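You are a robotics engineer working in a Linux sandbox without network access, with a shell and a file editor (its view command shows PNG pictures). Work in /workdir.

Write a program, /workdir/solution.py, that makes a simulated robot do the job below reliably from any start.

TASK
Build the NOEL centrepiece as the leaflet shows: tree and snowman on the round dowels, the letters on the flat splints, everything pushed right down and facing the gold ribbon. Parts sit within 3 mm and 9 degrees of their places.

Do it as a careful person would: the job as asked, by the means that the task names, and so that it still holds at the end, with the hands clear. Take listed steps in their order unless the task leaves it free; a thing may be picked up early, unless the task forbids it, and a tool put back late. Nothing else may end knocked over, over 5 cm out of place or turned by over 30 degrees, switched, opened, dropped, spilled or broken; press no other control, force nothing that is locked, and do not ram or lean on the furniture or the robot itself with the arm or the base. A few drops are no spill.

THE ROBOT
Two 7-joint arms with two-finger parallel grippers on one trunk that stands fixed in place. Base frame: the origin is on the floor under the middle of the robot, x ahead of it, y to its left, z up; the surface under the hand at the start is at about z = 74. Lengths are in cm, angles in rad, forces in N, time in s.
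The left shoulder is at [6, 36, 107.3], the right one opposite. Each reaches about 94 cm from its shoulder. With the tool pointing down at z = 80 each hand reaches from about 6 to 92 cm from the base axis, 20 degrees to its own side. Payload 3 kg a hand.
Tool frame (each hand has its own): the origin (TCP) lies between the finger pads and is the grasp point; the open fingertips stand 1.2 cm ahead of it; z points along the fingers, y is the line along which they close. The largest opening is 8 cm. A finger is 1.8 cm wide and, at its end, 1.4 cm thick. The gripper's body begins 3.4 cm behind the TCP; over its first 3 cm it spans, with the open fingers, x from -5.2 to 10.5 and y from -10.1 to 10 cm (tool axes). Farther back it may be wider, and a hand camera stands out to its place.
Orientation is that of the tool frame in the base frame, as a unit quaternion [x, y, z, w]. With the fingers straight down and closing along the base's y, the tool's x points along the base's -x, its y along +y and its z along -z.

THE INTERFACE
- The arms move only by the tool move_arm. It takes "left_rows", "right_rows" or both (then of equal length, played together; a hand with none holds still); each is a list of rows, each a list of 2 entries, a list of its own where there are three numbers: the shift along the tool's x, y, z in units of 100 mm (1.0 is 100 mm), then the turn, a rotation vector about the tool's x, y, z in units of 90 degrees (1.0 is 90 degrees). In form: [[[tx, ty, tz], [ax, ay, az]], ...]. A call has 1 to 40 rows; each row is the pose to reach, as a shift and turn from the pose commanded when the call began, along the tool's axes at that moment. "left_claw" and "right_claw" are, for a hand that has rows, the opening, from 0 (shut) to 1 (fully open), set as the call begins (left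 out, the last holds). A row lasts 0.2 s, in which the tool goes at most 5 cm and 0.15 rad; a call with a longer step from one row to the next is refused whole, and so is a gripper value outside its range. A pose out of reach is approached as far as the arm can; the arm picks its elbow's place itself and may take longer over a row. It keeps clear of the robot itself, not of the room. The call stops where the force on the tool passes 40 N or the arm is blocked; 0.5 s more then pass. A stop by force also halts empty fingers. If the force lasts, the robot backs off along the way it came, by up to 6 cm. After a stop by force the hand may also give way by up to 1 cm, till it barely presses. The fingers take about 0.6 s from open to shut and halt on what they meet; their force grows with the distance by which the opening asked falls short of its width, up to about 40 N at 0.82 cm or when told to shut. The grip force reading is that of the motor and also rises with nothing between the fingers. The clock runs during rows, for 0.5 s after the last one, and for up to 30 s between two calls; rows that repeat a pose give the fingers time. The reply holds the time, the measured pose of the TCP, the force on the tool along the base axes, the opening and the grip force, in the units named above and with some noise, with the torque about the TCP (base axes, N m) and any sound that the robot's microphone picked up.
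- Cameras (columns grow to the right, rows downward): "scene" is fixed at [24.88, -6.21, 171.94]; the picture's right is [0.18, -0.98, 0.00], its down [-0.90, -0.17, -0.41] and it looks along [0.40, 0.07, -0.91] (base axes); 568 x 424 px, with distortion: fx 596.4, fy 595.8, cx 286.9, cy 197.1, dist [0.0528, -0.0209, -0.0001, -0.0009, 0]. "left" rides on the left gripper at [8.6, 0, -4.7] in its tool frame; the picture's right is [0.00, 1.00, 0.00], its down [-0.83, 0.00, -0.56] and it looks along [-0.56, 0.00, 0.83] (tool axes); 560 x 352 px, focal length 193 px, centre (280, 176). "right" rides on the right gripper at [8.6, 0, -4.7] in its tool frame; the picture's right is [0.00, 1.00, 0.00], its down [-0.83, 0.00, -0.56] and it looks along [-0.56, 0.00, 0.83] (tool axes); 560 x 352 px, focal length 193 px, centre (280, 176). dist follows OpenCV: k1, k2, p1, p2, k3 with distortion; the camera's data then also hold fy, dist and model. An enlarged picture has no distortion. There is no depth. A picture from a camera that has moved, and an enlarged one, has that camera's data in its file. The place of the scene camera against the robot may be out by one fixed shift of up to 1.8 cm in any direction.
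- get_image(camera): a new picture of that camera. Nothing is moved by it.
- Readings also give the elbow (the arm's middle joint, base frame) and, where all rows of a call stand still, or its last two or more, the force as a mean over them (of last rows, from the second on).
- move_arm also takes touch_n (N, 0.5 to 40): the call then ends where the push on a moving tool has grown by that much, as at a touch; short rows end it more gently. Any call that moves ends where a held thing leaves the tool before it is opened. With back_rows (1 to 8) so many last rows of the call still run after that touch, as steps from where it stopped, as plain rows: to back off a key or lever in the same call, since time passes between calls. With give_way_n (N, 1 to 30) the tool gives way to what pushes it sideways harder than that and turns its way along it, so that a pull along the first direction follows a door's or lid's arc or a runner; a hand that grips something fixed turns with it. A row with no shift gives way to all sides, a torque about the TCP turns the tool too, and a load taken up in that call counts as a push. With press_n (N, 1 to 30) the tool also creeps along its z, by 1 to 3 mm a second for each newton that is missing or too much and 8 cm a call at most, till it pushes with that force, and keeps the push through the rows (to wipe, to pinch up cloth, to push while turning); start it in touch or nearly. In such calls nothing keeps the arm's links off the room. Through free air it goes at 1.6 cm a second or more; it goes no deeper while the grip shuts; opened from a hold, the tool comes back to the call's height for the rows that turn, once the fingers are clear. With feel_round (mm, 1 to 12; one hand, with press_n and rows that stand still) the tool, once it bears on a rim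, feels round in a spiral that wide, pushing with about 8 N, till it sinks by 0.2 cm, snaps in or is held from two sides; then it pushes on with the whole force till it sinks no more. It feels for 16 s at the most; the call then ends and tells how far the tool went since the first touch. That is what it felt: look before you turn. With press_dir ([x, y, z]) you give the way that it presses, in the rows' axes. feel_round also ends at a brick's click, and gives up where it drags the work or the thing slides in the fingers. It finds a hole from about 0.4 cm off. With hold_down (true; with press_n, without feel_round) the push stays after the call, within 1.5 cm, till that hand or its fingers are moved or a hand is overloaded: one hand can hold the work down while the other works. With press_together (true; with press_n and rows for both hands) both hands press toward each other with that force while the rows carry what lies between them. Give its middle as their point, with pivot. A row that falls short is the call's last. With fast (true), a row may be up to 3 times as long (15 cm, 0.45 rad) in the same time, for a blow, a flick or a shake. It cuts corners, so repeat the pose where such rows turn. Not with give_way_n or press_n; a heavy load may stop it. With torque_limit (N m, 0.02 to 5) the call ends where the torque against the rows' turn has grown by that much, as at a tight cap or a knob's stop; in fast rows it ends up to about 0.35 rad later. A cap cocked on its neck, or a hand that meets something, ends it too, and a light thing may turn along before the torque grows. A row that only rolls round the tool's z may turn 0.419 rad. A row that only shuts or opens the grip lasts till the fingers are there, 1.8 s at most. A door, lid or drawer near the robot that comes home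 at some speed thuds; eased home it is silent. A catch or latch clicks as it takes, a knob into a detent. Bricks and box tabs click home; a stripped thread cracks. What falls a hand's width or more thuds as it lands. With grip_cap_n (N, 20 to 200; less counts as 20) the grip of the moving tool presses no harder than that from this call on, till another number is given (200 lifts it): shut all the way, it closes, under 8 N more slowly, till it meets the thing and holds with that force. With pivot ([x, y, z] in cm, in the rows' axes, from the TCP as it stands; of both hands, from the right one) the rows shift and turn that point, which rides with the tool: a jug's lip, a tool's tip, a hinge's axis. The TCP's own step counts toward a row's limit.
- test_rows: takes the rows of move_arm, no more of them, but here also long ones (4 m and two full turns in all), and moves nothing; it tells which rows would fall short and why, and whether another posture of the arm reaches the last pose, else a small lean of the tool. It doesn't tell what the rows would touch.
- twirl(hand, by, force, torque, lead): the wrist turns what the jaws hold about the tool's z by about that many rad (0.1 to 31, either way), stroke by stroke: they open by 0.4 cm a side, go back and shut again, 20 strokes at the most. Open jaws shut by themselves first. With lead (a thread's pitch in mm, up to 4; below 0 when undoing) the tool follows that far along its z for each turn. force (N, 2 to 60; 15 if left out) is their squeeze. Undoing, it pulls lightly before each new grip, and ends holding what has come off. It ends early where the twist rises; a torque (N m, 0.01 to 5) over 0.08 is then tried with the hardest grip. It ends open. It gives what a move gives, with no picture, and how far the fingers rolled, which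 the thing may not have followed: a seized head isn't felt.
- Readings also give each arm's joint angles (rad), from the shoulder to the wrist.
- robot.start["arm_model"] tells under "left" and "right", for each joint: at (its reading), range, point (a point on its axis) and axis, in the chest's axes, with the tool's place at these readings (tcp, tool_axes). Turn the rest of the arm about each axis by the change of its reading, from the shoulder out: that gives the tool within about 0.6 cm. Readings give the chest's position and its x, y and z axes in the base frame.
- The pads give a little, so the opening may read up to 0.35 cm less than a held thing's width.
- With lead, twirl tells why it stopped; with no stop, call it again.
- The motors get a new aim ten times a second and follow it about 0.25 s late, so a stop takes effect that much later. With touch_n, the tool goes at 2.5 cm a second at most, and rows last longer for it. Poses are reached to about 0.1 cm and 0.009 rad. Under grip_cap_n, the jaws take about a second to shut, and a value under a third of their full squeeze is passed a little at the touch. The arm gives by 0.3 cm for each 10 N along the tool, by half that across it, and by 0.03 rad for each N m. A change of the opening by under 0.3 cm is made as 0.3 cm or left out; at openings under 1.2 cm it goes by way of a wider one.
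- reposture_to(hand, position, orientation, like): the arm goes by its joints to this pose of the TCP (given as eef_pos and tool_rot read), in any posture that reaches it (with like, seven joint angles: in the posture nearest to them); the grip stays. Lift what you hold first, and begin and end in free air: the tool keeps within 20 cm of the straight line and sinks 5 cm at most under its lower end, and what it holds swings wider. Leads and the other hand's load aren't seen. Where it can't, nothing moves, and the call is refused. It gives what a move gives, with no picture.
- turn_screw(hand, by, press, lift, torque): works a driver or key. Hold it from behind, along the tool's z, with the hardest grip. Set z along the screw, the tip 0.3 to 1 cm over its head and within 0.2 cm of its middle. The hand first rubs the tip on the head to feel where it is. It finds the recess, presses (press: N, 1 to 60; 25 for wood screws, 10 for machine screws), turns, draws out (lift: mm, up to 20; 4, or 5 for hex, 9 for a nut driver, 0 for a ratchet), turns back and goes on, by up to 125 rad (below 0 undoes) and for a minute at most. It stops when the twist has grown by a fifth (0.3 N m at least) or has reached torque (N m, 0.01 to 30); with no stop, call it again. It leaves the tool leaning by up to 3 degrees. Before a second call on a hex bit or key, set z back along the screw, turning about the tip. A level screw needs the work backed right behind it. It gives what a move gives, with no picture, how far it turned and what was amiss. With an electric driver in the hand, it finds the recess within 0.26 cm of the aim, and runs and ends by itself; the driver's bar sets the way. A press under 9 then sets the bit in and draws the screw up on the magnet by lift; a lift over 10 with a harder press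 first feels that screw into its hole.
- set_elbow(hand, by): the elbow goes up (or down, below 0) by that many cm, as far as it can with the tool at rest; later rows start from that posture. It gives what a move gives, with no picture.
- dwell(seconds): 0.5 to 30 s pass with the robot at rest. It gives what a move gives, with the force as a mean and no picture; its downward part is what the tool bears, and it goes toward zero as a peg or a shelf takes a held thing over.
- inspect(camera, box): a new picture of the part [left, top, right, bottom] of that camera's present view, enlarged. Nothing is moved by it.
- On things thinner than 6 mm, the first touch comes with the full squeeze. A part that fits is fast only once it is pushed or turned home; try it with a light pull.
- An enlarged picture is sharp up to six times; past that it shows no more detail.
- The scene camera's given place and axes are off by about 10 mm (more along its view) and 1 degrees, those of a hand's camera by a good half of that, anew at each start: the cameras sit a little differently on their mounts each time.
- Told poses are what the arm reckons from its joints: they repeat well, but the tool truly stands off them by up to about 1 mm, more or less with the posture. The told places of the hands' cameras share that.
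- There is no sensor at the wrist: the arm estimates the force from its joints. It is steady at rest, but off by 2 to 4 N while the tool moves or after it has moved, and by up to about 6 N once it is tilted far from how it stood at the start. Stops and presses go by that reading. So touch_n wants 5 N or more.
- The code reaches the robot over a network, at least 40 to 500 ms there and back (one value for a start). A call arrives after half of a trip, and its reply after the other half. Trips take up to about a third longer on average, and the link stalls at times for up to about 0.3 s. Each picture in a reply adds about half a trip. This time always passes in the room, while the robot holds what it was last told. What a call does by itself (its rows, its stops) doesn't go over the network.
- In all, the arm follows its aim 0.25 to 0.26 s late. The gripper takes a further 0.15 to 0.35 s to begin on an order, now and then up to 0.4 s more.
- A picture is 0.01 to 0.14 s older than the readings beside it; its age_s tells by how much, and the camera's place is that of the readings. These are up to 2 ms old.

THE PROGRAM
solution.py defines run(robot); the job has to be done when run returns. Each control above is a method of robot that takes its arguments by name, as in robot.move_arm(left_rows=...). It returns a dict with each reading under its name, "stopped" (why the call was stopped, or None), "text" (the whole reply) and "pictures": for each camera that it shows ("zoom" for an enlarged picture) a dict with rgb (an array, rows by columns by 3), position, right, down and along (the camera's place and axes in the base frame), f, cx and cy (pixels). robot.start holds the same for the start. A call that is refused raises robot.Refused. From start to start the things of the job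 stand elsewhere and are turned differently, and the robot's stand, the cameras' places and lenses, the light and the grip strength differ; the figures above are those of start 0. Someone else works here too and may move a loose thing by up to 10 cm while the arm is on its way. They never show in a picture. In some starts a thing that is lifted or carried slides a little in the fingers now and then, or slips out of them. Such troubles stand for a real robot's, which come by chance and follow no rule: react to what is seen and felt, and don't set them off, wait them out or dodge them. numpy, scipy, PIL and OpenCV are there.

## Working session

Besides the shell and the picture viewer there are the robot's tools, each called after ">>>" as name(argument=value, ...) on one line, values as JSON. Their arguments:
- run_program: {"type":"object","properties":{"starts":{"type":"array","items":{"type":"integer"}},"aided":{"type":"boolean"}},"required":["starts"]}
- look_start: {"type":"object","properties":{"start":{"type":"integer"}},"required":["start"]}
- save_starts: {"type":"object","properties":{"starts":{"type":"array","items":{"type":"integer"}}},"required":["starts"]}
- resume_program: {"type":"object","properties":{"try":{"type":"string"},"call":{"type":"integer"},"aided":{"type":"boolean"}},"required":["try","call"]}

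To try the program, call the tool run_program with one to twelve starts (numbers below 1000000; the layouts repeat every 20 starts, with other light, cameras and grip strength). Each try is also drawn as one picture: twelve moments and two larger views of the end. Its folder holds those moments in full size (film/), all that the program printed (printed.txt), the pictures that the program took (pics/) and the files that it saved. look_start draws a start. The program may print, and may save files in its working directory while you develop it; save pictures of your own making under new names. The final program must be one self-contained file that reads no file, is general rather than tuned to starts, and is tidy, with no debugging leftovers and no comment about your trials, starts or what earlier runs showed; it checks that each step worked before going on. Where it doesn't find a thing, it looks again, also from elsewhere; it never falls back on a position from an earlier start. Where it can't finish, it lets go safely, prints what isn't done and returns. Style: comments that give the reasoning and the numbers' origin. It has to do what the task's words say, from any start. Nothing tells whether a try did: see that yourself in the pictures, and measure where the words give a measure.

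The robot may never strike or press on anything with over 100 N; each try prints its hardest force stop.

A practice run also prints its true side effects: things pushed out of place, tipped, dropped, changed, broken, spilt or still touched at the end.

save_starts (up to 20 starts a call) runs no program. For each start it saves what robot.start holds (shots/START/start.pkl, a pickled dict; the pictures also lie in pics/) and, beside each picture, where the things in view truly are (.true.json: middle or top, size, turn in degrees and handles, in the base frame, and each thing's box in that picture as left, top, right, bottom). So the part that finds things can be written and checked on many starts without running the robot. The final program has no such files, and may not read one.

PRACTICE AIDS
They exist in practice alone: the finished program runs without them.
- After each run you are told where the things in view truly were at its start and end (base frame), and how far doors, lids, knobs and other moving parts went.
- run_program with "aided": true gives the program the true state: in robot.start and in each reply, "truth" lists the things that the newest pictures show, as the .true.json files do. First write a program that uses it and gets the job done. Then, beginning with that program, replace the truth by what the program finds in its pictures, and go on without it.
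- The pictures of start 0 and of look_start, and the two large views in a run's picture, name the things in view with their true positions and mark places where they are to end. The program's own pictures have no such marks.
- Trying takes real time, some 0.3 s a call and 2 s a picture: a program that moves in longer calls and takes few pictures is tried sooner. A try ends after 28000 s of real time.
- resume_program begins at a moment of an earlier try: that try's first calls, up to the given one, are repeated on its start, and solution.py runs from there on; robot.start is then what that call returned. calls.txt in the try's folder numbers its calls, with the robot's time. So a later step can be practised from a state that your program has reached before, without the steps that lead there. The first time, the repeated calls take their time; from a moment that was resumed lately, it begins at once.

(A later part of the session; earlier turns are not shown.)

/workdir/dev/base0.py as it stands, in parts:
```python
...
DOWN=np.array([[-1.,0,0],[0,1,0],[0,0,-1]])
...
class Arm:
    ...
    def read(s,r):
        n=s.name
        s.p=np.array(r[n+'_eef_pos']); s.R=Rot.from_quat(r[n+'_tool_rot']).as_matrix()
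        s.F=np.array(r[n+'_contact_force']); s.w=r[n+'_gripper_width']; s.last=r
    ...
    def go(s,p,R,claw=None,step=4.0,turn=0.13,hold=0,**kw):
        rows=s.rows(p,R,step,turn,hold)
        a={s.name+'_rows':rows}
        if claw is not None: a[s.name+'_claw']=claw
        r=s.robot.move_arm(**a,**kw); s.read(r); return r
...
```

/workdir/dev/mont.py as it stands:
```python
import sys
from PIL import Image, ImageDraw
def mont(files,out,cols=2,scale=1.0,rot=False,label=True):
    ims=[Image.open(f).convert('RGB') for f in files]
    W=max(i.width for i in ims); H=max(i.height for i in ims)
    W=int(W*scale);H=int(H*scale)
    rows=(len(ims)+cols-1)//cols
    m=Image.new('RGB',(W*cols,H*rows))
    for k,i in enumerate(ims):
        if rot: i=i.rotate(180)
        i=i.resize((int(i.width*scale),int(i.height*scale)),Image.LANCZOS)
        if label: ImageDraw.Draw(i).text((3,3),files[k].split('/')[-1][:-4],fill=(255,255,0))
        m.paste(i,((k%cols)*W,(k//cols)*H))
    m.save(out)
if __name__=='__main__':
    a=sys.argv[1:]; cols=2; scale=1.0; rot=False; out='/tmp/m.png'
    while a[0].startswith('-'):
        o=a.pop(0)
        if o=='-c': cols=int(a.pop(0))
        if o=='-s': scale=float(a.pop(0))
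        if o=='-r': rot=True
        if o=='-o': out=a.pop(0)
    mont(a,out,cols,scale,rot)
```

```bash
cd /workdir; cat dev/base0.py > solution.py; cat >> solution.py <<'EOF'
def run(robot):
    np.set_printoptions(precision=3,suppress=True,linewidth=200)
    L=Arm(robot,'left')
    T=np.array([58,10,95.])
    def show(tag,r):
        L.read(r)
        print(tag,r['time_s'],L.p-T,1000*Rot.from_matrix(L.R@DOWN.T).as_rotvec(),L.F)
    def rel(d,n=1,hold=0,**kw):
        rows=[[list(DOWN.T@np.array(d)*k/n/10),[0,0,0]] for k in range(1,n+1)]
        return robot.move_arm(left_rows=rows+[rows[-1]]*hold,**kw)
    show('go',L.go(T,DOWN))
    for i in range(4): show('dwell',robot.dwell(seconds=0.5))
    for i in range(4): show('zero',rel([0,0,0]))
    for i in range(5): show('x+.05',rel([0.05,0,0]))
    for i in range(5): show('x-.05',rel([-0.05,0,0]))
    for i in range(3): show('y+.05',rel([0,0.05,0]))
    for i in range(3): show('y-.05',rel([0,-0.05,0]))
    for i in range(3):
        show('down2',rel([0,0,-2],4)); show('dwell',robot.dwell(seconds=1))
        show('up2',rel([0,0,2],4))
    for i in range(6): show('down.3',rel([0,0,-.3],1))
    for i in range(6): show('go',L.go(T,DOWN))
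EOF
```

```text
(no output)
```

>>> run_program(starts=[0], aided=true)

```text
start 0: the program ran to its end; ended at 46 s after 46 calls; force stops 0; side effects: none; picture: runs/007_start0/film.png
truly, at the start (base frame, cm): round bamboo dowel middle [74.1, 23.9, 80.4], turned -90.0 degrees; round bamboo dowel middle [74.3, 20.1, 80.4], turned -90.0 degrees; flat bamboo splint middle [54.3, 26.8, 76.5], turned -90.0 degrees; flat bamboo splint middle [54.3, 24.2, 76.5], turned -90.0 degrees; flat bamboo splint middle [54.3, 21.6, 76.5], turned -90.0 degrees; flat bamboo splint middle [54.3, 19.0, 76.5], turned -90.0 degrees; largest green tree tier middle [65.8, 14.0, 75.9], turned -90.0 degrees; large green tree tier middle [48.1, 20.3, 75.7], turned 165.0 degrees; small green tree tier middle [68.3, 23.6, 75.9], turned 31.0 degrees; smallest green tree tier middle [60.3, 19.5, 75.9], turned -107.0 degrees; gold tree star middle [74.2, 12.0, 77.1], turned -90.0 degrees; snowman body middle [74.2, -21.5, 77.1], turned -90.0 degrees; snowman head middle [67.8, -34.7, 76.6], turned 95.0 degrees; black snowman hat middle [63.3, -42.0, 75.9], turned 147.0 degrees; red letter n middle [60.4, -30.0, 78.0], turned 110.0 degrees; red letter o middle [56.3, -25.4, 78.0], turned -90.0 degrees
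truly, at the end (base frame, cm): round bamboo dowel middle [74.1, 23.9, 80.4], turned -90.0 degrees; round bamboo dowel middle [74.3, 20.1, 80.4], turned -90.0 degrees; largest green tree tier middle [65.8, 14.0, 75.9], turned -90.0 degrees; large green tree tier middle [48.1, 20.3, 75.7], turned 165.0 degrees; small green tree tier middle [68.3, 23.6, 75.9], turned 31.0 degrees; smallest green tree tier middle [60.3, 19.5, 75.9], turned -107.0 degrees; gold tree star middle [74.2, 12.0, 77.1], turned -90.0 degrees; snowman body middle [74.2, -21.5, 77.1], turned -90.0 degrees; snowman head middle [67.8, -34.7, 76.6], turned 95.0 degrees; black snowman hat middle [63.3, -42.0, 75.9], turned 147.0 degrees; red letter n middle [60.4, -30.0, 78.0], turned 110.0 degrees; red letter o middle [56.3, -25.4, 78.0], turned -90.0 degrees; red letter e middle [55.2, -33.6, 78.0], turned 61.0 degrees; red letter l middle [68.7, -27.1, 78.0], turned -161.0 degrees; white foam plinth middle [60.8, -5.0, 76.3], turned -90.0 degrees; centrepiece work board middle [63.8, -5.0, 75.6], turned -90.0 degrees
 0. -2.] [0.7 0.3 0.7]
zero 6.9 [-0.02  0.03 -0.03] [ 2.  0. -2.] [0.7 0.3 0.8]
zero 7.8 [-0.02  0.03 -0.03] [ 2.  0. -2.] [0.8 0.3 0.7]
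zero 8.6 [-0.02  0.03 -0.03] [ 2.  0. -2.] [0.7 0.3 0.7]
zero 9.4 [-0.02  0.03 -0.03] [ 2.  0. -2.] [0.6 0.3 0.7]
x+.05 10.3 [ 0.09  0.05 -0.05] [ 2.  0. -2.] [0.3 1.4 0.3]
x+.05 11.1 [ 0.1   0.04 -0.04] [ 2.  0. -2.] [0.3 1.5 0.3]
x+.05 11.9 [ 0.15  0.   -0.05] [ 2.  2. -2.] [ 0.4  0.8 -1.3]
x+.05 12.8 [ 0.25  0.03 -0.03] [ 2.  2. -2.] [ 0.3  0.5 -0.3]
x+.05 13.6 [ 0.3   0.02 -0.01] [ 2.  0. -2.] [-0.8 -1.   0.1]
x-.05 14.5 [ 0.21  0.   -0.01] [ 2.  0. -2.] [-0.4 -1.3 -0.5]
x-.05 15.3 [ 0.21  0.   -0.01] [ 2.  0. -2.] [-0.5 -1.3 -0.4]
x-.05 16.1 [ 0.12 -0.03 -0.04] [ 2.  0. -2.] [ 0.8 -2.1 -0.1]
x-.05 17.0 [ 0.12 -0.03 -0.04] [ 2.  0. -2.] [ 0.8 -1.9  0. ]
x-.05 17.8 [ 0.   -0.01 -0.03] [ 2.  0. -2.] [ 0.4 -1.9 -0.2]
y+.05 18.6 [ 0.01  0.07 -0.01] [ 2.  0. -2.] [-0.1 -2.2 -0.3]
y+.05 19.5 [ 0.    0.07 -0.01] [ 2.  0. -2.] [-0.1 -2.2 -0.4]
y+.05 20.3 [-0.02  0.16 -0.03] [ 2.  0. -2.] [ 0.2 -1.5 -0.2]
y-.05 21.2 [-0.01  0.07 -0.03] [ 2.  0. -2.] [ 0.4 -0.1 -0.1]
y-.05 22.0 [ 0.    0.07 -0.02] [ 2.  0. -2.] [ 0.5 -0.1  0. ]
y-.05 22.8 [ 0.   -0.03 -0.01] [ 2.  0. -2.] [ 0.4 -0.9 -0.2]
down2 24.3 [ 0.    0.   -2.02] [ 2.  0. -2.] [ 1.3 -1.6  0.9]
dwell 25.9 [ 0.   -0.02 -2.01] [ 2.  0. -2.] [ 1.3 -1.4  0.6]
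up2 27.3 [ 0.04  0.01 -0.02] [ 2.  0. -2.] [ 0.8 -0.1 -0.1]
down2 28.8 [ 0.02 -0.02 -2.04] [ 2.  2. -2.] [-0.9 -0.6  2. ]
dwell 30.4 [ 0.03 -0.01 -2.03] [ 2.  0. -2.] [-0.8 -0.6  2.1]
up2 31.8 [0.03 0.01 0.  ] [ 2.  0. -2.] [ 0.5 -0.4 -1.7]
down2 33.3 [ 0.01 -0.03 -2.05] [ 2.  2. -2.] [ 0.8 -0.4  0.4]
dwell 34.9 [ 0.02 -0.03 -2.01] [ 2.  0. -2.] [ 0.9 -0.4  0.1]
up2 36.3 [ 0.04  0.   -0.01] [ 2.  0. -2.] [ 1.   0.9 -1.8]
down.3 37.2 [ 0.05  0.   -0.27] [ 2.  0. -2.] [1.  0.4 0.2]
down.3 38.0 [ 0.04 -0.04 -0.59] [ 2.  0. -2.] [0.6 1.3 2.4]
down.3 38.8 [ 0.04 -0.03 -0.94] [ 2.  0. -2.] [-0.5 -0.3  0.7]
down.3 39.7 [ 0.05 -0.04 -1.29] [ 2.  0. -2.] [0.3 0.  1.5]
down.3 40.5 [ 0.03 -0.02 -1.45] [ 2.  0. -2.] [ 1.9 -0.2  0.6]
down.3 41.4 [ 0.05 -0.04 -1.82] [ 2.  0. -2.] [-0.3  0.   1.6]
go 42.2 [-0.06  0.02 -0.07] [ 2.  0. -2.] [ 1.5 -0.6 -1.7]
go 43.0 [ 0.   -0.01  0.14] [-4. -2.  4.] [ 0.6  0.4 -1.2]
go 43.9 [ 0.02 -0.01 -0.09] [-4.  0.  4.] [ 0.7 -0.5 -0.5]
go 44.7 [0.01 0.   0.01] [ 6.  2. -6.] [ 0.8 -0.7 -1.2]
go 45.5 [0.03 0.01 0.02] [-4. -2.  4.] [-0.1 -1.1 -1.8]
go 46.4 [0.02 0.03 0.01] [ 2.  0. -2.] [-0.3  0.9 -0.2]
```

```bash
cd /workdir; cat runs/007_start0/printed.txt
```

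```text
go 1.6 [ 0.    0.04 -0.08] [4. 0. 0.] [ 0.5  1.1 -0.2]
dwell 2.7 [-0.02  0.03 -0.03] [ 2.  0. -2.] [0.6 0.3 0.7]
dwell 3.8 [-0.02  0.03 -0.03] [ 2.  0. -2.] [0.7 0.2 0.7]
dwell 5.0 [-0.02  0.03 -0.03] [ 2.  0. -2.] [0.7 0.3 0.7]
dwell 6.1 [-0.02  0.03 -0.03] [ 2.  0. -2.] [0.7 0.3 0.7]
zero 6.9 [-0.02  0.03 -0.03] [ 2.  0. -2.] [0.7 0.3 0.8]
zero 7.8 [-0.02  0.03 -0.03] [ 2.  0. -2.] [0.8 0.3 0.7]
zero 8.6 [-0.02  0.03 -0.03] [ 2.  0. -2.] [0.7 0.3 0.7]
zero 9.4 [-0.02  0.03 -0.03] [ 2.  0. -2.] [0.6 0.3 0.7]
x+.05 10.3 [ 0.09  0.05 -0.05] [ 2.  0. -2.] [0.3 1.4 0.3]
x+.05 11.1 [ 0.1   0.04 -0.04] [ 2.  0. -2.] [0.3 1.5 0.3]
x+.05 11.9 [ 0.15  0.   -0.05] [ 2.  2. -2.] [ 0.4  0.8 -1.3]
x+.05 12.8 [ 0.25  0.03 -0.03] [ 2.  2. -2.] [ 0.3  0.5 -0.3]
x+.05 13.6 [ 0.3   0.02 -0.01] [ 2.  0. -2.] [-0.8 -1.   0.1]
x-.05 14.5 [ 0.21  0.   -0.01] [ 2.  0. -2.] [-0.4 -1.3 -0.5]
x-.05 15.3 [ 0.21  0.   -0.01] [ 2.  0. -2.] [-0.5 -1.3 -0.4]
x-.05 16.1 [ 0.12 -0.03 -0.04] [ 2.  0. -2.] [ 0.8 -2.1 -0.1]
x-.05 17.0 [ 0.12 -0.03 -0.04] [ 2.  0. -2.] [ 0.8 -1.9  0. ]
x-.05 17.8 [ 0.   -0.01 -0.03] [ 2.  0. -2.] [ 0.4 -1.9 -0.2]
y+.05 18.6 [ 0.01  0.07 -0.01] [ 2.  0. -2.] [-0.1 -2.2 -0.3]
y+.05 19.5 [ 0.    0.07 -0.01] [ 2.  0. -2.] [-0.1 -2.2 -0.4]
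y+.05 20.3 [-0.02  0.16 -0.03] [ 2.  0. -2.] [ 0.2 -1.5 -0.2]
y-.05 21.2 [-0.01  0.07 -0.03] [ 2.  0. -2.] [ 0.4 -0.1 -0.1]
y-.05 22.0 [ 0.    0.07 -0.02] [ 2.  0. -2.] [ 0.5 -0.1  0. ]
y-.05 22.8 [ 0.   -0.03 -0.01] [ 2.  0. -2.] [ 0.4 -0.9 -0.2]
down2 24.3 [ 0.    0.   -2.02] [ 2.  0. -2.] [ 1.3 -1.6  0.9]
dwell 25.9 [ 0.   -0.02 -2.01] [ 2.  0. -2.] [ 1.3 -1.4  0.6]
up2 27.3 [ 0.04  0.01 -0.02] [ 2.  0. -2.] [ 0.8 -0.1 -0.1]
down2 28.8 [ 0.02 -0.02 -2.04] [ 2.  2. -2.] [-0.9 -0.6  2. ]
dwell 30.4 [ 0.03 -0.01 -2.03] [ 2.  0. -2.] [-0.8 -0.6  2.1]
up2 31.8 [0.03 0.01 0.  ] [ 2.  0. -2.] [ 0.5 -0.4 -1.7]
down2 33.3 [ 0.01 -0.03 -2.05] [ 2.  2. -2.] [ 0.8 -0.4  0.4]
dwell 34.9 [ 0.02 -0.03 -2.01] [ 2.  0. -2.] [ 0.9 -0.4  0.1]
up2 36.3 [ 0.04  0.   -0.01] [ 2.  0. -2.] [ 1.   0.9 -1.8]
down.3 37.2 [ 0.05  0.   -0.27] [ 2.  0. -2.] [1.  0.4 0.2]
down.3 38.0 [ 0.04 -0.04 -0.59] [ 2.  0. -2.] [0.6 1.3 2.4]
down.3 38.8 [ 0.04 -0.03 -0.94] [ 2.  0. -2.] [-0.5 -0.3  0.7]
down.3 39.7 [ 0.05 -0.04 -1.29] [ 2.  0. -2.] [0.3 0.  1.5]
down.3 40.5 [ 0.03 -0.02 -1.45] [ 2.  0. -2.] [ 1.9 -0.2  0.6]
down.3 41.4 [ 0.05 -0.04 -1.82] [ 2.  0. -2.] [-0.3  0.   1.6]
go 42.2 [-0.06  0.02 -0.07] [ 2.  0. -2.] [ 1.5 -0.6 -1.7]
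go 43.0 [ 0.   -0.01  0.14] [-4. -2.  4.] [ 0.6  0.4 -1.2]
go 43.9 [ 0.02 -0.01 -0.09] [-4.  0.  4.] [ 0.7 -0.5 -0.5]
go 44.7 [0.01 0.   0.01] [ 6.  2. -6.] [ 0.8 -0.7 -1.2]
go 45.5 [0.03 0.01 0.02] [-4. -2.  4.] [-0.1 -1.1 -1.8]
go 46.4 [0.02 0.03 0.01] [ 2.  0. -2.] [-0.3  0.9 -0.2]
```

```bash
cd /workdir; cat > dev/base1.py <<'EOF'
import numpy as np, time, pickle, os
from scipy.spatial.transform import Rotation as Rot
from PIL import Image
np.set_printoptions(precision=2,suppress=True,linewidth=200)
DOWN=np.array([[-1.,0,0],[0,1,0],[0,0,-1]])
def Rz(a): return Rot.from_euler('z',a).as_matrix()
def Ry(a): return Rot.from_euler('y',a).as_matrix()
def Rx(a): return Rot.from_euler('x',a).as_matrix()
class Arm:
    def __init__(s,robot,name):
        s.robot=robot; s.name=name; s.read(robot.start); s.cp=s.p.copy(); s.cR=s.R.copy()
    def read(s,r):
        n=s.name
        s.p=np.array(r[n+'_eef_pos']); s.R=Rot.from_quat(r[n+'_tool_rot']).as_matrix()
        s.F=np.array(r[n+'_contact_force']); s.w=r[n+'_gripper_width']; s.last=r; s.g=r[n+'_grasp_force']
    def rows(s,p,R,step=4.0,turn=0.13,hold=0):
        d=s.cR.T@(np.array(p)-s.cp); rv=Rot.from_matrix(s.cR.T@R).as_rotvec()
        n=int(max(1,np.ceil(np.linalg.norm(d)/step),np.ceil(np.linalg.norm(rv)/turn)))
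        rows=[[list(d*k/n/10),list(rv*k/n/(np.pi/2))] for k in range(1,n+1)]
        return rows+[rows[-1]]*hold
    def go(s,p,R=None,claw=None,step=4.0,turn=0.13,hold=0,tag=None,**kw):
        if R is None: R=s.cR
        rows=s.rows(p,R,step,turn,hold)
        a={s.name+'_rows':rows}
        if claw is not None: a[s.name+'_claw']=claw
        r=s.robot.move_arm(**a,**kw); s.read(r)
        if r['stopped'] or 'press_n' in kw: s.cp=s.p.copy(); s.cR=R
        else: s.cp=np.array(p,float); s.cR=R
        extra={k:v for k,v in r.items() if not k.startswith(('left','right','chest')) and k not in('text','pictures','truth','time_s')and v is not None}
        if tag or extra: print(tag,r['time_s'],'cmd',np.array(p),'p',s.p,'F',s.F,'w',s.w,'g',s.g,extra or '')
        return r
    def by(s,d,**kw): return s.go(s.cp+np.array(d),**kw)
def proj(c,P):
    d=np.array(P,float)-c['position']
    z=d@c['along']
    return np.stack([c['cx']+c['f']*(d@c['right'])/z, c['cy']+c['f']*(d@c['down'])/z],-1)
CAMP=np.array([8.6,0,-4.7]); CAMR=np.array([[0,1,0],[-0.827,0,-0.562],[-0.562,0,0.827]])
def cam_of(a):
    return dict(position=a.p+a.R@CAMP,right=a.R@CAMR[0],down=a.R@CAMR[1],along=a.R@CAMR[2],f=193.4,cx=280,cy=176)
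def zoom(a,P,half):
    c=cam_of(a); u,v=proj(c,P); dist=(np.array(P)-c['position'])@c['along']
    h=min(176,max(half/dist*193.4,29.4)); w=h*560/352
    u=np.clip(u,w,560-w); v=np.clip(v,h,352-h)
    return a.robot.inspect(camera=a.name,box=[int(round(x)) for x in (u-w,v-h,u+w,v+h)])
def tr(r,*names):
    t=r['truth']
    if isinstance(t,dict): t=t.get('things',t)
    for x in t:
        if any(n in x['name'] for n in names): print('   T',x['name'],x['centre'],x['yaw'],x['tilt'],x['foot_top_z'])
EOF
cat dev/base1.py > solution.py; cat >> solution.py <<'EOF'
def run(robot):
    L=Arm(robot,'left'); R=Arm(robot,'right')
    print(type(robot.start['truth']), str(robot.start['truth'])[:200])
    R.go([55,-35,105],DOWN)
    holes=[np.array([63.4,2.27,0]),np.array([63.3,-12.2,0])]
    for k,(d,h) in enumerate(zip([(74.35,20.15),(74.05,23.9)],holes)):
        L.go([*d,92],DOWN,claw=0.3)
        r=zoom(L,[*d,82],5); 
        L.go([*d,84.6],tag='at')
        L.by([0,0,0],claw=0,tag='grip')
        r=zoom(L,[*d,81],5); tr(r,'dowel')
        L.by([0,0,1],step=0.5,tag='lift')
        L.by([0,0,5],step=2,tag='lift')
        L.go(h+[0,0,90.6],hold=2,tag='over')
        L.go(h+[0,0,87.9],hold=2,tag='over')
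        r=zoom(L,h+[0,0,82],6); tr(r,'dowel')
        r=zoom(L,h+[0,0,78],1)
        for i in range(14):
            L.by([0,0,-0.25],hold=2,tag='in')
            if L.F[2]>30 or L.last['stopped']: break
        r=zoom(L,h+[0,0,82],6); tr(r,'dowel')
        L.by([0,0,0],claw=0.3,tag='open')
        L.by([0,0,6],tag='up')
        r=zoom(L,h+[0,0,86],2); tr(r,'dowel')
    # largest tier
    h=holes[0]
    L.go([65.85,14.05,95],claw=1)
    L.go([65.85,14.05,76.25],tag='at')
    L.by([0,0,0],claw=0,tag='grip')
    r=zoom(L,L.p,4); tr(r,'largest')
    L.go([65.85,14.05,90],tag='up')
    L.go(h+[0,0,90],tag='over')
    L.go(h+[0,0,88.6],tag='over',hold=2)
    r=zoom(L,L.p-[0,0,1],4); tr(r,'largest')
    for i in range(14):
        L.by([0,0,-0.3],hold=2,tag='in')
        if L.F[2]>15 or L.last['stopped']: break
    r=zoom(L,L.p-[0,0,1],4); tr(r,'largest','dowel')
    L.by([0,0,0],claw=1,tag='open')
    r=zoom(L,L.p-[0,0,4],6); tr(r,'largest','dowel')
    L.by([0,0,8],tag='up')
    r=zoom(L,h+[0,0,82],6); tr(r,'largest','dowel')
EOF
```

```text
(no output)
```

>>> run_program(starts=[0], aided=true)

```text
start 0: the program ran to its end; ended at 90 s after 79 calls; force stops 1, the hardest at 40 N; side effects: none; picture: runs/008_start0/film.png
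truly, at the start (base frame, cm): round bamboo dowel middle [74.1, 23.9, 80.4], turned -90.0 degrees; round bamboo dowel middle [74.3, 20.1, 80.4], turned -90.0 degrees; flat bamboo splint middle [54.3, 26.8, 76.5], turned -90.0 degrees; flat bamboo splint middle [54.3, 24.2, 76.5], turned -90.0 degrees; flat bamboo splint middle [54.3, 21.6, 76.5], turned -90.0 degrees; flat bamboo splint middle [54.3, 19.0, 76.5], turned -90.0 degrees; largest green tree tier middle [65.8, 14.0, 75.9], turned -90.0 degrees; large green tree tier middle [48.1, 20.3, 75.7], turned 165.0 degrees; small green tree tier middle [68.3, 23.6, 75.9], turned 31.0 degrees; smallest green tree tier middle [60.3, 19.5, 75.9], turned -107.0 degrees; gold tree star middle [74.2, 12.0, 77.1], turned -90.0 degrees; snowman body middle [74.2, -21.5, 77.1], turned -90.0 degrees; snowman head middle [67.8, -34.7, 76.6], turned 95.0 degrees; black snowman hat middle [63.3, -42.0, 75.9], turned 147.0 degrees; red letter n middle [60.4, -30.0, 78.0], turned 110.0 degrees; red letter o middle [56.3, -25.4, 78.0], turned -90.0 degrees
truly, at the end (base frame, cm): round bamboo dowel middle [63.3, -12.2, 81.0], turned -90.0 degrees; round bamboo dowel middle [63.5, 2.3, 81.0], turned -89.0 degrees; largest green tree tier middle [65.9, 13.5, 75.9], turned -88.0 degrees; large green tree tier middle [48.1, 20.3, 75.7], turned 165.0 degrees; small green tree tier middle [68.3, 23.6, 75.9], turned 31.0 degrees; smallest green tree tier middle [60.3, 19.5, 75.9], turned -107.0 degrees; gold tree star middle [74.2, 12.0, 77.1], turned -90.0 degrees; snowman body middle [74.2, -21.5, 77.1], turned -90.0 degrees; snowman head middle [67.8, -34.7, 76.6], turned 95.0 degrees; black snowman hat middle [63.3, -42.0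, 75.9], turned 147.0 degrees; red letter n middle [60.4, -30.0, 78.0], turned 110.0 degrees; red letter o middle [56.3, -25.4, 78.0], turned -90.0 degrees; red letter e middle [55.2, -33.6, 78.0], turned 61.0 degrees; red letter l middle [68.7, -27.1, 78.0], turned -161.0 degrees; white foam plinth middle [60.8, -5.1, 76.3], turned -90.0 degrees; centrepiece work board middle [63.8, -5.0, 75.6], turned -90.0 degrees
t 40 N (the readings are from after the stop); the commanded pose is now the measured one'}
grip 71.9 cmd [65.91 13.9  77.04] p [66.02 13.88 77.45] F [-0.4  0.9  7.5] w 0.0 g 31.2 {'stops so far': '1, the hardest at 40 N'}
   T largest green tree tier [65.9, 13.5, 75.7] -88.0 0 [74.7, 76.7]
up 74.3 cmd [65.85 14.05 90.  ] p [65.89 14.19 89.93] F [ 0.  -1.7 -0.3] w 0.0 g 31.5 {'stops so far': '1, the hardest at 40 N'}
over 75.7 cmd [63.4   2.27 90.  ] p [63.47  2.44 89.99] F [ 0.3  1.4 -1.4] w 0.0 g 31.1 {'stops so far': '1, the hardest at 40 N'}
over 77.0 cmd [63.4   2.27 88.6 ] p [63.45  2.39 88.59] F [ 0.4 -1.6 -0.5] w 0.0 g 31.3 {'stops so far': '1, the hardest at 40 N'}
   T largest green tree tier [65.9, 13.5, 75.9] -88.0 0 [74.9, 76.9]
in 78.4 cmd [63.4   2.27 88.3 ] p [63.48  2.37 88.3 ] F [ 0.3 -0.5  1.2] w 0.0 g 30.5 {'stops so far': '1, the hardest at 40 N'}
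in 79.6 cmd [63.4   2.27 88.  ] p [63.46  2.4  87.95] F [ 0.3 -1.1  2.5] w 0.0 g 30.4 {'stops so far': '1, the hardest at 40 N'}
in 80.8 cmd [63.4   2.27 87.7 ] p [63.49  2.38 87.66] F [ 0.5 -0.2  1.8] w 0.0 g 30.7 {'stops so far': '1, the hardest at 40 N'}
in 82.1 cmd [63.4   2.27 87.4 ] p [63.5   2.36 87.59] F [0.3 0.  4.5] w 0.0 g 30.9 {'stops so far': '1, the hardest at 40 N'}
in 83.3 cmd [63.4   2.27 87.1 ] p [63.5   2.29 87.52] F [0.  0.7 8.7] w 0.0 g 31.5 {'stops so far': '1, the hardest at 40 N'}
in 84.6 cmd [63.4   2.27 86.8 ] p [63.57  2.26 87.51] F [ 0.4  0.9 12. ] w 0.0 g 31.0 {'stops so far': '1, the hardest at 40 N'}
in 85.8 cmd [63.4   2.27 86.5 ] p [63.65  2.21 87.47] F [-0.1  0.9 16.4] w 0.0 g 30.7 {'stops so far': '1, the hardest at 40 N'}
   T round bamboo dowel [63.2, -12.2, 80.9] -90.0 3 [75.4, 86.3]
   T round bamboo dowel [63.5, 2.1, 80.9] -90.0 1 [75.4, 86.3]
   T largest green tree tier [65.9, 13.5, 75.9] -88.0 0 [74.9, 76.9]
open 88.1 cmd [63.4   2.27 86.5 ] p [63.66  2.22 87.44] F [-1.5  0.5 -1.3] w 7.99 g 0.0 {'stops so far': '1, the hardest at 40 N'}
   T round bamboo dowel [63.3, -12.2, 81.0] -90.0 2 [75.6, 86.5]
   T round bamboo dowel [63.5, 2.3, 81.0] -89.0 2 [75.6, 86.5]
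   T largest green tree tier [65.9, 13.5, 75.9] -88.0 0 [74.9, 76.9]
up 89.3 cmd [63.4   2.27 94.5 ] p [63.46  2.39 94.43] F [-0.1 -1.4 -1.4] w 7.99 g 0.1 {'stops so far': '1, the hardest at 40 N'}
   T round bamboo dowel [63.3, -12.2, 81.0] -90.0 2 [75.6, 86.5]
   T round bamboo dowel [63.5, 2.3, 81.0] -89.0 2 [75.6, 86.5]
   T largest green tree tier [65.9, 13.5, 75.9] -88.0 0 [74.9, 76.9]
```

```bash
cd /workdir; cat runs/008_start0/printed.txt; cd runs/008_start0/pics; python3 /workdir/dev/mont.py -r -c 4 -s 0.75 -o /tmp/m1.png *_zoom.png
```

```text
<class 'list'> [{'name': 'round bamboo dowel', 'centre': [74.1, 23.9, 80.4], 'size': [0.6, 0.6, 10.9], 'yaw': -90.0, 'tilt': 2, 'foot_top_z': [74.9, 85.8]}, {'name': 'round bamboo dowel', 'centre': [74.3, 20.1, 80.4
at 4.1 cmd [74.35 20.15 84.6 ] p [74.35 20.12 84.71] F [ 2.  -0.1  1.2] w 2.41 g 0.1 
grip 5.3 cmd [74.35 20.15 84.6 ] p [74.35 20.12 84.63] F [2.6 0.1 0.9] w 0.51 g 39.7 
   T round bamboo dowel [74.1, 23.9, 80.4] -90.0 2 [74.9, 85.8]
   T round bamboo dowel [74.3, 20.0, 80.4] -90.0 1 [74.9, 85.8]
lift 6.5 cmd [74.35 20.15 85.6 ] p [74.36 20.14 85.6 ] F [ 3.2 -0.2 -1.8] w 0.51 g 39.8 
lift 7.8 cmd [74.35 20.15 90.6 ] p [74.34 20.14 90.59] F [ 0.1 -1.6 -1.1] w 0.51 g 40.2 
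over 10.0 cmd [63.4   2.27 90.6 ] p [63.41  2.26 90.61] F [ 1.1  0.5 -0.4] w 0.51 g 40.7 
over 11.2 cmd [63.4   2.27 87.9 ] p [63.38  2.3  87.85] F [ 0.6 -0.7  1.7] w 0.51 g 39.9 
   T round bamboo dowel [74.1, 23.9, 80.4] -90.0 2 [74.9, 85.8]
   T round bamboo dowel [63.3, 2.2, 83.6] -90.0 1 [78.1, 89.0]
in 12.9 cmd [63.4   2.27 87.65] p [63.37  2.29 87.64] F [ 0.5 -1.4  2.2] w 0.51 g 40.1 
in 14.1 cmd [63.4   2.27 87.4 ] p [63.38  2.28 87.4 ] F [-0.7 -2.1  2.1] w 0.51 g 40.6 
in 15.3 cmd [63.4   2.27 87.15] p [63.41  2.28 87.2 ] F [ 0.4 -0.4  2.3] w 0.51 g 40.2 
in 16.6 cmd [63.4   2.27 86.9 ] p [63.44  2.32 86.84] F [ 0.3 -0.9 -0.5] w 0.51 g 40.0 
in 17.8 cmd [63.4   2.27 86.65] p [63.47  2.3  86.64] F [-0.2 -1.5  0.3] w 0.51 g 40.0 
in 19.1 cmd [63.4   2.27 86.4 ] p [63.46  2.27 86.41] F [-0.7 -1.3  0.8] w 0.51 g 40.3 
in 20.3 cmd [63.4   2.27 86.15] p [63.46  2.28 86.18] F [-1.2 -0.6 -0.1] w 0.51 g 39.8 
in 21.6 cmd [63.4   2.27 85.9 ] p [63.44  2.29 85.89] F [1.4 0.2 0.7] w 0.51 g 40.1 
in 22.8 cmd [63.4   2.27 85.65] p [63.45  2.28 85.65] F [ 0.8 -1.6  0.5] w 0.51 g 39.9 
in 24.0 cmd [63.4   2.27 85.4 ] p [63.46  2.29 85.41] F [ 1.2 -0.3  2.5] w 0.51 g 39.8 
in 25.3 cmd [63.4   2.27 85.15] p [63.49  2.23 85.28] F [ 1.  -0.2  4.2] w 0.51 g 39.8 
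in 26.5 cmd [63.4   2.27 84.9 ] p [63.5   2.2  85.23] F [ 2.2 -1.8  5.7] w 0.51 g 39.7 
in 27.7 cmd [63.4   2.27 84.65] p [63.55  2.23 85.19] F [ 0.4 -1.3 10.9] w 0.51 g 40.2 
in 29.0 cmd [63.4   2.27 84.4 ] p [63.57  2.2  85.18] F [ 0.7 -0.9 14.4] w 0.51 g 40.0 
   T round bamboo dowel [74.1, 23.9, 80.4] -90.0 2 [74.9, 85.8]
   T round bamboo dowel [63.5, 2.2, 80.9] -90.0 1 [75.4, 86.3]
open 31.2 cmd [63.4   2.27 84.4 ] p [63.6   2.2  85.26] F [ 0.4 -0.6  0.4] w 2.41 g 0.1 
up 32.3 cmd [63.4   2.27 90.4 ] p [63.44  2.27 90.38] F [ 0.6  0.5 -0.4] w 2.41 g 0.0 
   T round bamboo dowel [74.1, 23.9, 80.4] -90.0 2 [74.9, 85.8]
   T round bamboo dowel [63.5, 2.2, 81.1] -90.0 2 [75.6, 86.5]
at 35.7 cmd [74.05 23.9  84.6 ] p [74.07 23.91 84.66] F [ 0.4 -0.4  0.7] w 2.41 g 0.0 
grip 37.0 cmd [74.05 23.9  84.6 ] p [74.06 23.96 84.62] F [1.2 0.6 0.3] w 0.51 g 40.4 
   T round bamboo dowel [74.1, 23.9, 80.4] -90.0 1 [74.9, 85.8]
   T round bamboo dowel [63.5, 2.2, 81.1] -90.0 2 [75.6, 86.5]
lift 38.2 cmd [74.05 23.9  85.6 ] p [74.05 23.95 85.58] F [ 1.9 -0.4 -2.3] w 0.51 g 40.3 
lift 39.5 cmd [74.05 23.9  90.6 ] p [74.07 23.9  90.62] F [ 0.6 -1.  -2.9] w 0.51 g 40.0 
over 42.5 cmd [ 63.3 -12.2  90.6] p [ 63.33 -12.2   90.56] F [ 0.8 -0.7 -1.6] w 0.51 g 40.0 
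over 43.7 cmd [ 63.3 -12.2  87.9] p [ 63.29 -12.24  87.86] F [-0.9  0.8 -0.8] w 0.51 g 40.3 
   T round bamboo dowel [63.3, -12.3, 83.6] -90.0 1 [78.1, 89.0]
   T round bamboo dowel [63.5, 2.2, 81.1] -90.0 2 [75.6, 86.5]
in 45.3 cmd [ 63.3  -12.2   87.65] p [ 63.29 -12.24  87.67] F [-0.8  0.5  1.9] w 0.51 g 40.1 
in 46.6 cmd [ 63.3 -12.2  87.4] p [ 63.29 -12.24  87.43] F [-0.7  0.1  0.5] w 0.51 g 39.7 
in 47.8 cmd [ 63.3  -12.2   87.15] p [ 63.29 -12.24  87.1 ] F [-0.1  1.8  1.5] w 0.51 g 40.1 
in 49.1 cmd [ 63.3 -12.2  86.9] p [ 63.28 -12.23  86.89] F [-0.5  0.5  2.2] w 0.51 g 39.8 
in 50.3 cmd [ 63.3  -12.2   86.65] p [ 63.29 -12.24  86.66] F [-1.2  1.5  2. ] w 0.51 g 40.0 
in 51.5 cmd [ 63.3 -12.2  86.4] p [ 63.29 -12.23  86.42] F [-0.7  0.8  1.6] w 0.51 g 39.5 
in 52.8 cmd [ 63.3  -12.2   86.15] p [ 63.28 -12.21  86.1 ] F [-0.4  0.2  1. ] w 0.51 g 39.8 
in 54.0 cmd [ 63.3 -12.2  85.9] p [ 63.34 -12.19  85.87] F [-0.2  0.   1.2] w 0.51 g 40.0 
in 55.2 cmd [ 63.3  -12.2   85.65] p [ 63.38 -12.19  85.66] F [-0.3  0.4  1.3] w 0.51 g 39.8 
in 56.5 cmd [ 63.3 -12.2  85.4] p [ 63.36 -12.2   85.38] F [0.3 0.1 1.2] w 0.51 g 40.4 
in 57.7 cmd [ 63.3  -12.2   85.15] p [ 63.37 -12.19  85.27] F [ 0.1 -0.5  3.5] w 0.51 g 40.3 
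in 59.2 cmd [ 63.3 -12.2  84.9] p [ 63.39 -12.23  85.19] F [-0.7  0.2  7.7] w 0.51 g 39.7 
in 60.4 cmd [ 63.3  -12.2   84.65] p [ 63.4  -12.22  85.15] F [-0.4  0.3 11.3] w 0.51 g 40.1 
in 61.7 cmd [ 63.3 -12.2  84.4] p [ 63.38 -12.26  85.13] F [ 0.3  0.3 14. ] w 0.51 g 39.9 
   T round bamboo dowel [63.4, -12.3, 80.9] -90.0 1 [75.4, 86.3]
   T round bamboo dowel [63.4, 2.1, 80.9] -90.0 0 [75.4, 86.3]
open 63.9 cmd [ 63.3 -12.2  84.4] p [ 63.34 -12.21  85.23] F [1.4 0.2 1.4] w 2.41 g 0.1 
up 65.0 cmd [ 63.3 -12.2  90.4] p [ 63.29 -12.18  90.36] F [-0.1 -0.8 -0.6] w 2.41 g 0.1 
   T round bamboo dowel [63.3, -12.3, 81.1] -90.0 2 [75.6, 86.5]
   T round bamboo dowel [63.4, 2.1, 81.0] -90.0 0 [75.6, 86.5]
at 69.8 cmd [65.85 14.05 76.25] p [65.91 13.9  77.04] F [0.6 0.3 0.3] w 7.99 g 0.0 {'stopped': 'stopped in row 5 (left hand): the force on the tool passed its limit at 40 N (the readings are from after the stop); the commanded pose is now the measured one', 'stops so far': '1, the hardest at 40 N', 'stopped in row 5 (left hand)': 'the force on the tool passed its limit at 40 N (the readings are from after the stop); the commanded pose is now the measured one'}
grip 71.9 cmd [65.91 13.9  77.04] p [66.02 13.88 77.45] F [-0.4  0.9  7.5] w 0.0 g 31.2 {'stops so far': '1, the hardest at 40 N'}
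   T largest green tree tier [65.9, 13.5, 75.7] -88.0 0 [74.7, 76.7]
up 74.3 cmd [65.85 14.05 90.  ] p [65.89 14.19 89.93] F [ 0.  -1.7 -0.3] w 0.0 g 31.5 {'stops so far': '1, the hardest at 40 N'}
over 75.7 cmd [63.4   2.27 90.  ] p [63.47  2.44 89.99] F [ 0.3  1.4 -1.4] w 0.0 g 31.1 {'stops so far': '1, the hardest at 40 N'}
over 77.0 cmd [63.4   2.27 88.6 ] p [63.45  2.39 88.59] F [ 0.4 -1.6 -0.5] w 0.0 g 31.3 {'stops so far': '1, the hardest at 40 N'}
   T largest green tree tier [65.9, 13.5, 75.9] -88.0 0 [74.9, 76.9]
in 78.4 cmd [63.4   2.27 88.3 ] p [63.48  2.37 88.3 ] F [ 0.3 -0.5  1.2] w 0.0 g 30.5 {'stops so far': '1, the hardest at 40 N'}
in 79.6 cmd [63.4   2.27 88.  ] p [63.46  2.4  87.95] F [ 0.3 -1.1  2.5] w 0.0 g 30.4 {'stops so far': '1, the hardest at 40 N'}
in 80.8 cmd [63.4   2.27 87.7 ] p [63.49  2.38 87.66] F [ 0.5 -0.2  1.8] w 0.0 g 30.7 {'stops so far': '1, the hardest at 40 N'}
in 82.1 cmd [63.4   2.27 87.4 ] p [63.5   2.36 87.59] F [0.3 0.  4.5] w 0.0 g 30.9 {'stops so far': '1, the hardest at 40 N'}
in 83.3 cmd [63.4   2.27 87.1 ] p [63.5   2.29 87.52] F [0.  0.7 8.7] w 0.0 g 31.5 {'stops so far': '1, the hardest at 40 N'}
in 84.6 cmd [63.4   2.27 86.8 ] p [63.57  2.26 87.51] F [ 0.4  0.9 12. ] w 0.0 g 31.0 {'stops so far': '1, the hardest at 40 N'}
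in 85.8 cmd [63.4   2.27 86.5 ] p [63.65  2.21 87.47] F [-0.1  0.9 16.4] w 0.0 g 30.7 {'stops so far': '1, the hardest at 40 N'}
   T round bamboo dowel [63.2, -12.2, 80.9] -90.0 3 [75.4, 86.3]
   T round bamboo dowel [63.5, 2.1, 80.9] -90.0 1 [75.4, 86.3]
   T largest green tree tier [65.9, 13.5, 75.9] -88.0 0 [74.9, 76.9]
open 88.1 cmd [63.4   2.27 86.5 ] p [63.66  2.22 87.44] F [-1.5  0.5 -1.3] w 7.99 g 0.0 {'stops so far': '1, the hardest at 40 N'}
   T round bamboo dowel [63.3, -12.2, 81.0] -90.0 2 [75.6, 86.5]
   T round bamboo dowel [63.5, 2.3, 81.0] -89.0 2 [75.6, 86.5]
   T largest green tree tier [65.9, 13.5, 75.9] -88.0 0 [74.9, 76.9]
up 89.3 cmd [63.4   2.27 94.5 ] p [63.46  2.39 94.43] F [-0.1 -1.4 -1.4] w 7.99 g 0.1 {'stops so far': '1, the hardest at 40 N'}
   T round bamboo dowel [63.3, -12.2, 81.0] -90.0 2 [75.6, 86.5]
   T round bamboo dowel [63.5, 2.3, 81.0] -89.0 2 [75.6, 86.5]
   T largest green tree tier [65.9, 13.5, 75.9] -88.0 0 [74.9, 76.9]
```

View /tmp/m1.png

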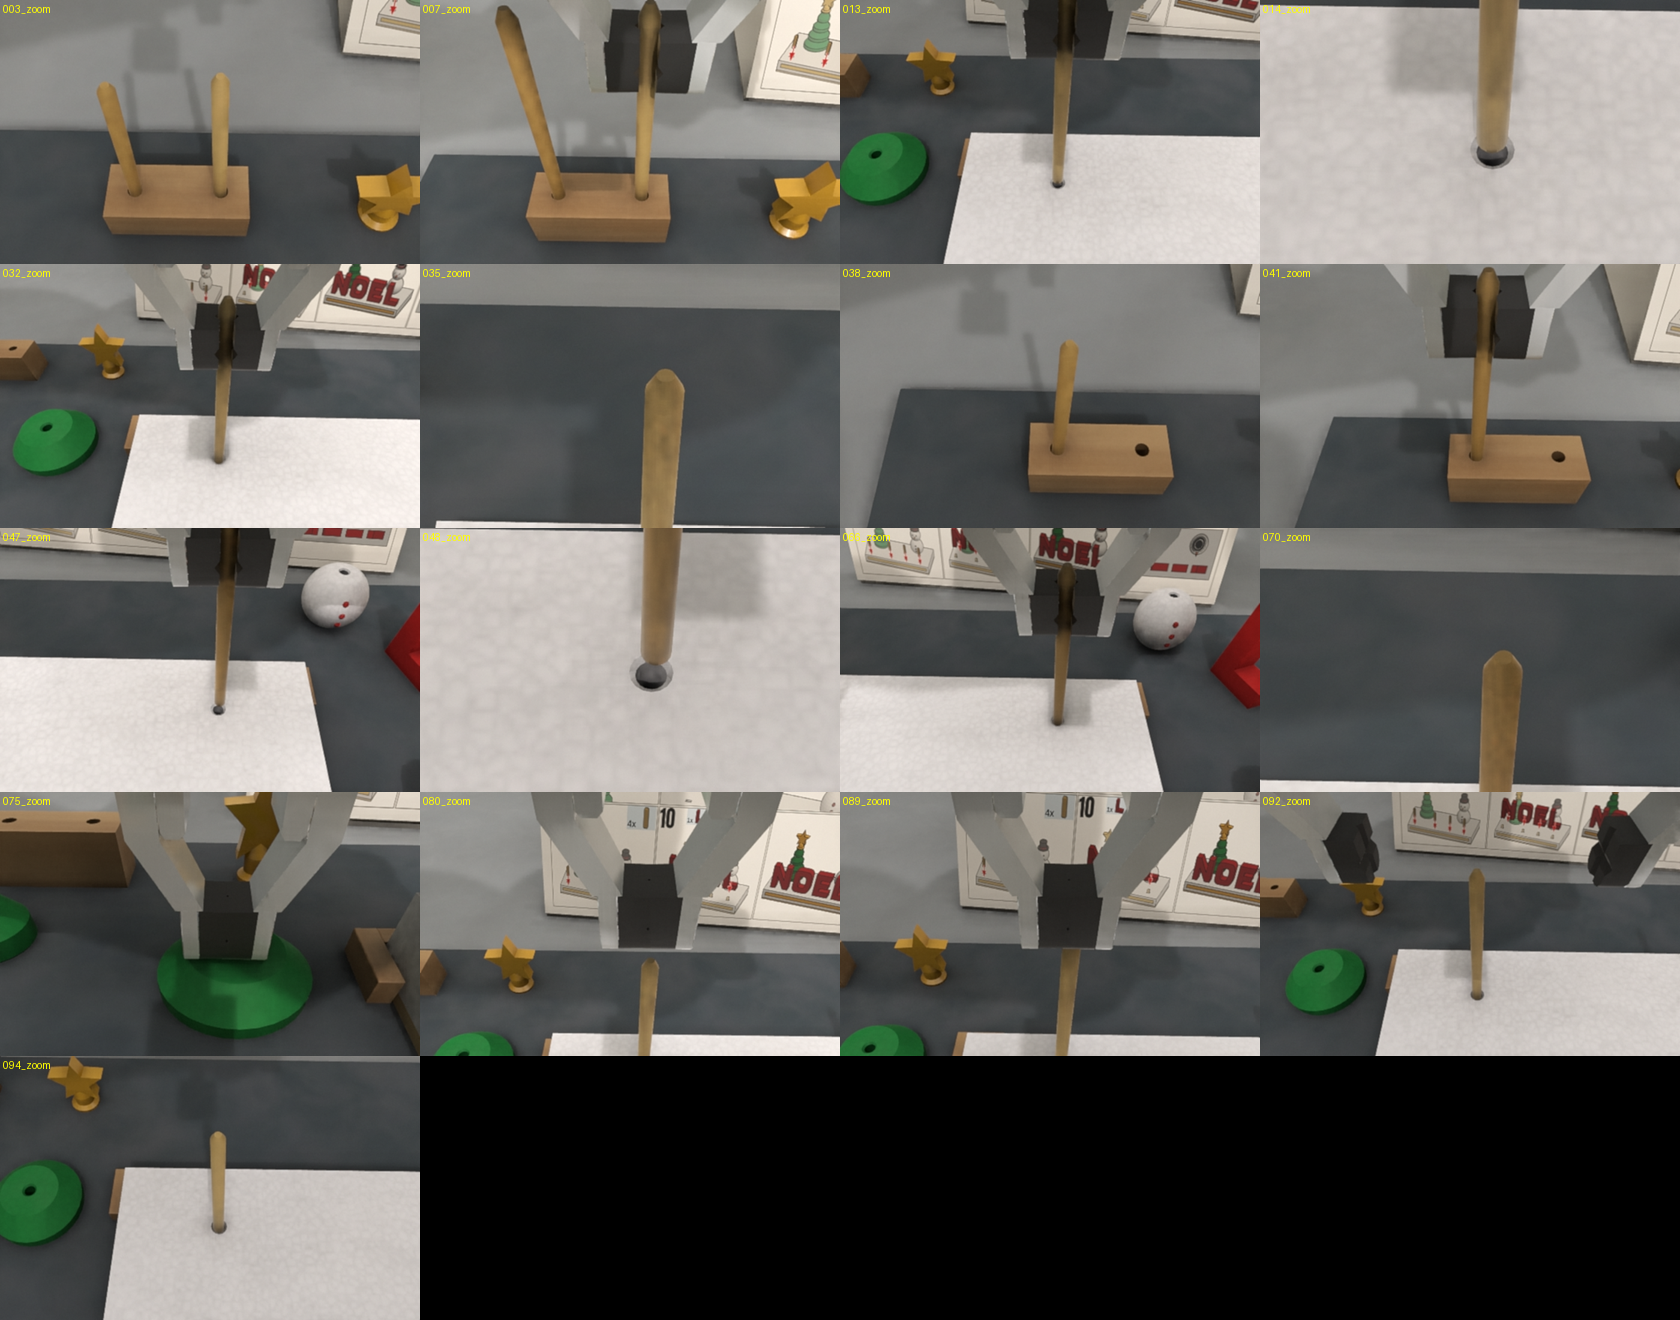

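```bash
cd /workdir
sed -i "s/if not k.startswith(('left','right','chest'))/if not k.startswith(('left','right','chest','stops so','stopped in'))/" dev/base1.py
cat dev/base1.py > solution.py; cat >> solution.py <<'EOF'
def run(robot):
    L=Arm(robot,'left'); R=Arm(robot,'right')
    VL=Rx(-0.97)@Rz(-np.pi/2)@DOWN
    L.go([50,16,112],VL)
    cam=cam_of(L); spot=cam['position']+cam['along']*17+[0,0,0]
    print(cam,spot)
    def show(xy,z,yaw,claw,depth,half=4.2):
        RR=Rz(yaw)@DOWN
        R.go([*xy,92],RR,claw=claw)
        R.go([*xy,z],step=2,tag='at')
        R.by([0,0,0],claw=0,tag='grip')
        R.by([0,0,13],step=3)
        zoom(R,R.p-[0,0,depth/2],half)
        R.go(spot+[0,-1,depth/2],DOWN)
        zoom(L,spot+[0,-1,0],half)
        R.go(spot+[0,-depth,0],Rx(np.pi/2)@DOWN,tag='under')
        zoom(L,spot,3)
        R.go(spot+[0,-depth*0.85,depth*.5],Rx(1.1)@DOWN)
        zoom(L,spot,3)
        R.go([*xy,z+13],RR)
        R.go([*xy,z+0.05],step=2)
        R.by([0,0,0],claw=claw)
        R.by([0,0,12])
    d=np.radians
    ax=lambda y:np.array([np.cos(d(y)),np.sin(d(y))])
    show(np.array([68.7,-27.1])-1.4*ax(-161),80.4,d(-161+180),0.38,5.5)
    show(np.array([55.2,-33.6]),80.6,d(61),0.38,5.7)
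    show(np.array([56.3,-25.4]),80.6,d(90),0.36,5.7)
    show(np.array([60.4,-30.0])-1.7*ax(110),80.6,d(110),0.36,5.7)
    show(np.array([63.3,-42.0]),76.7,d(90),0.55,1.8,2.5)
    R.go([50,-30,100],DOWN)
EOF
```

```text
(no output)
```

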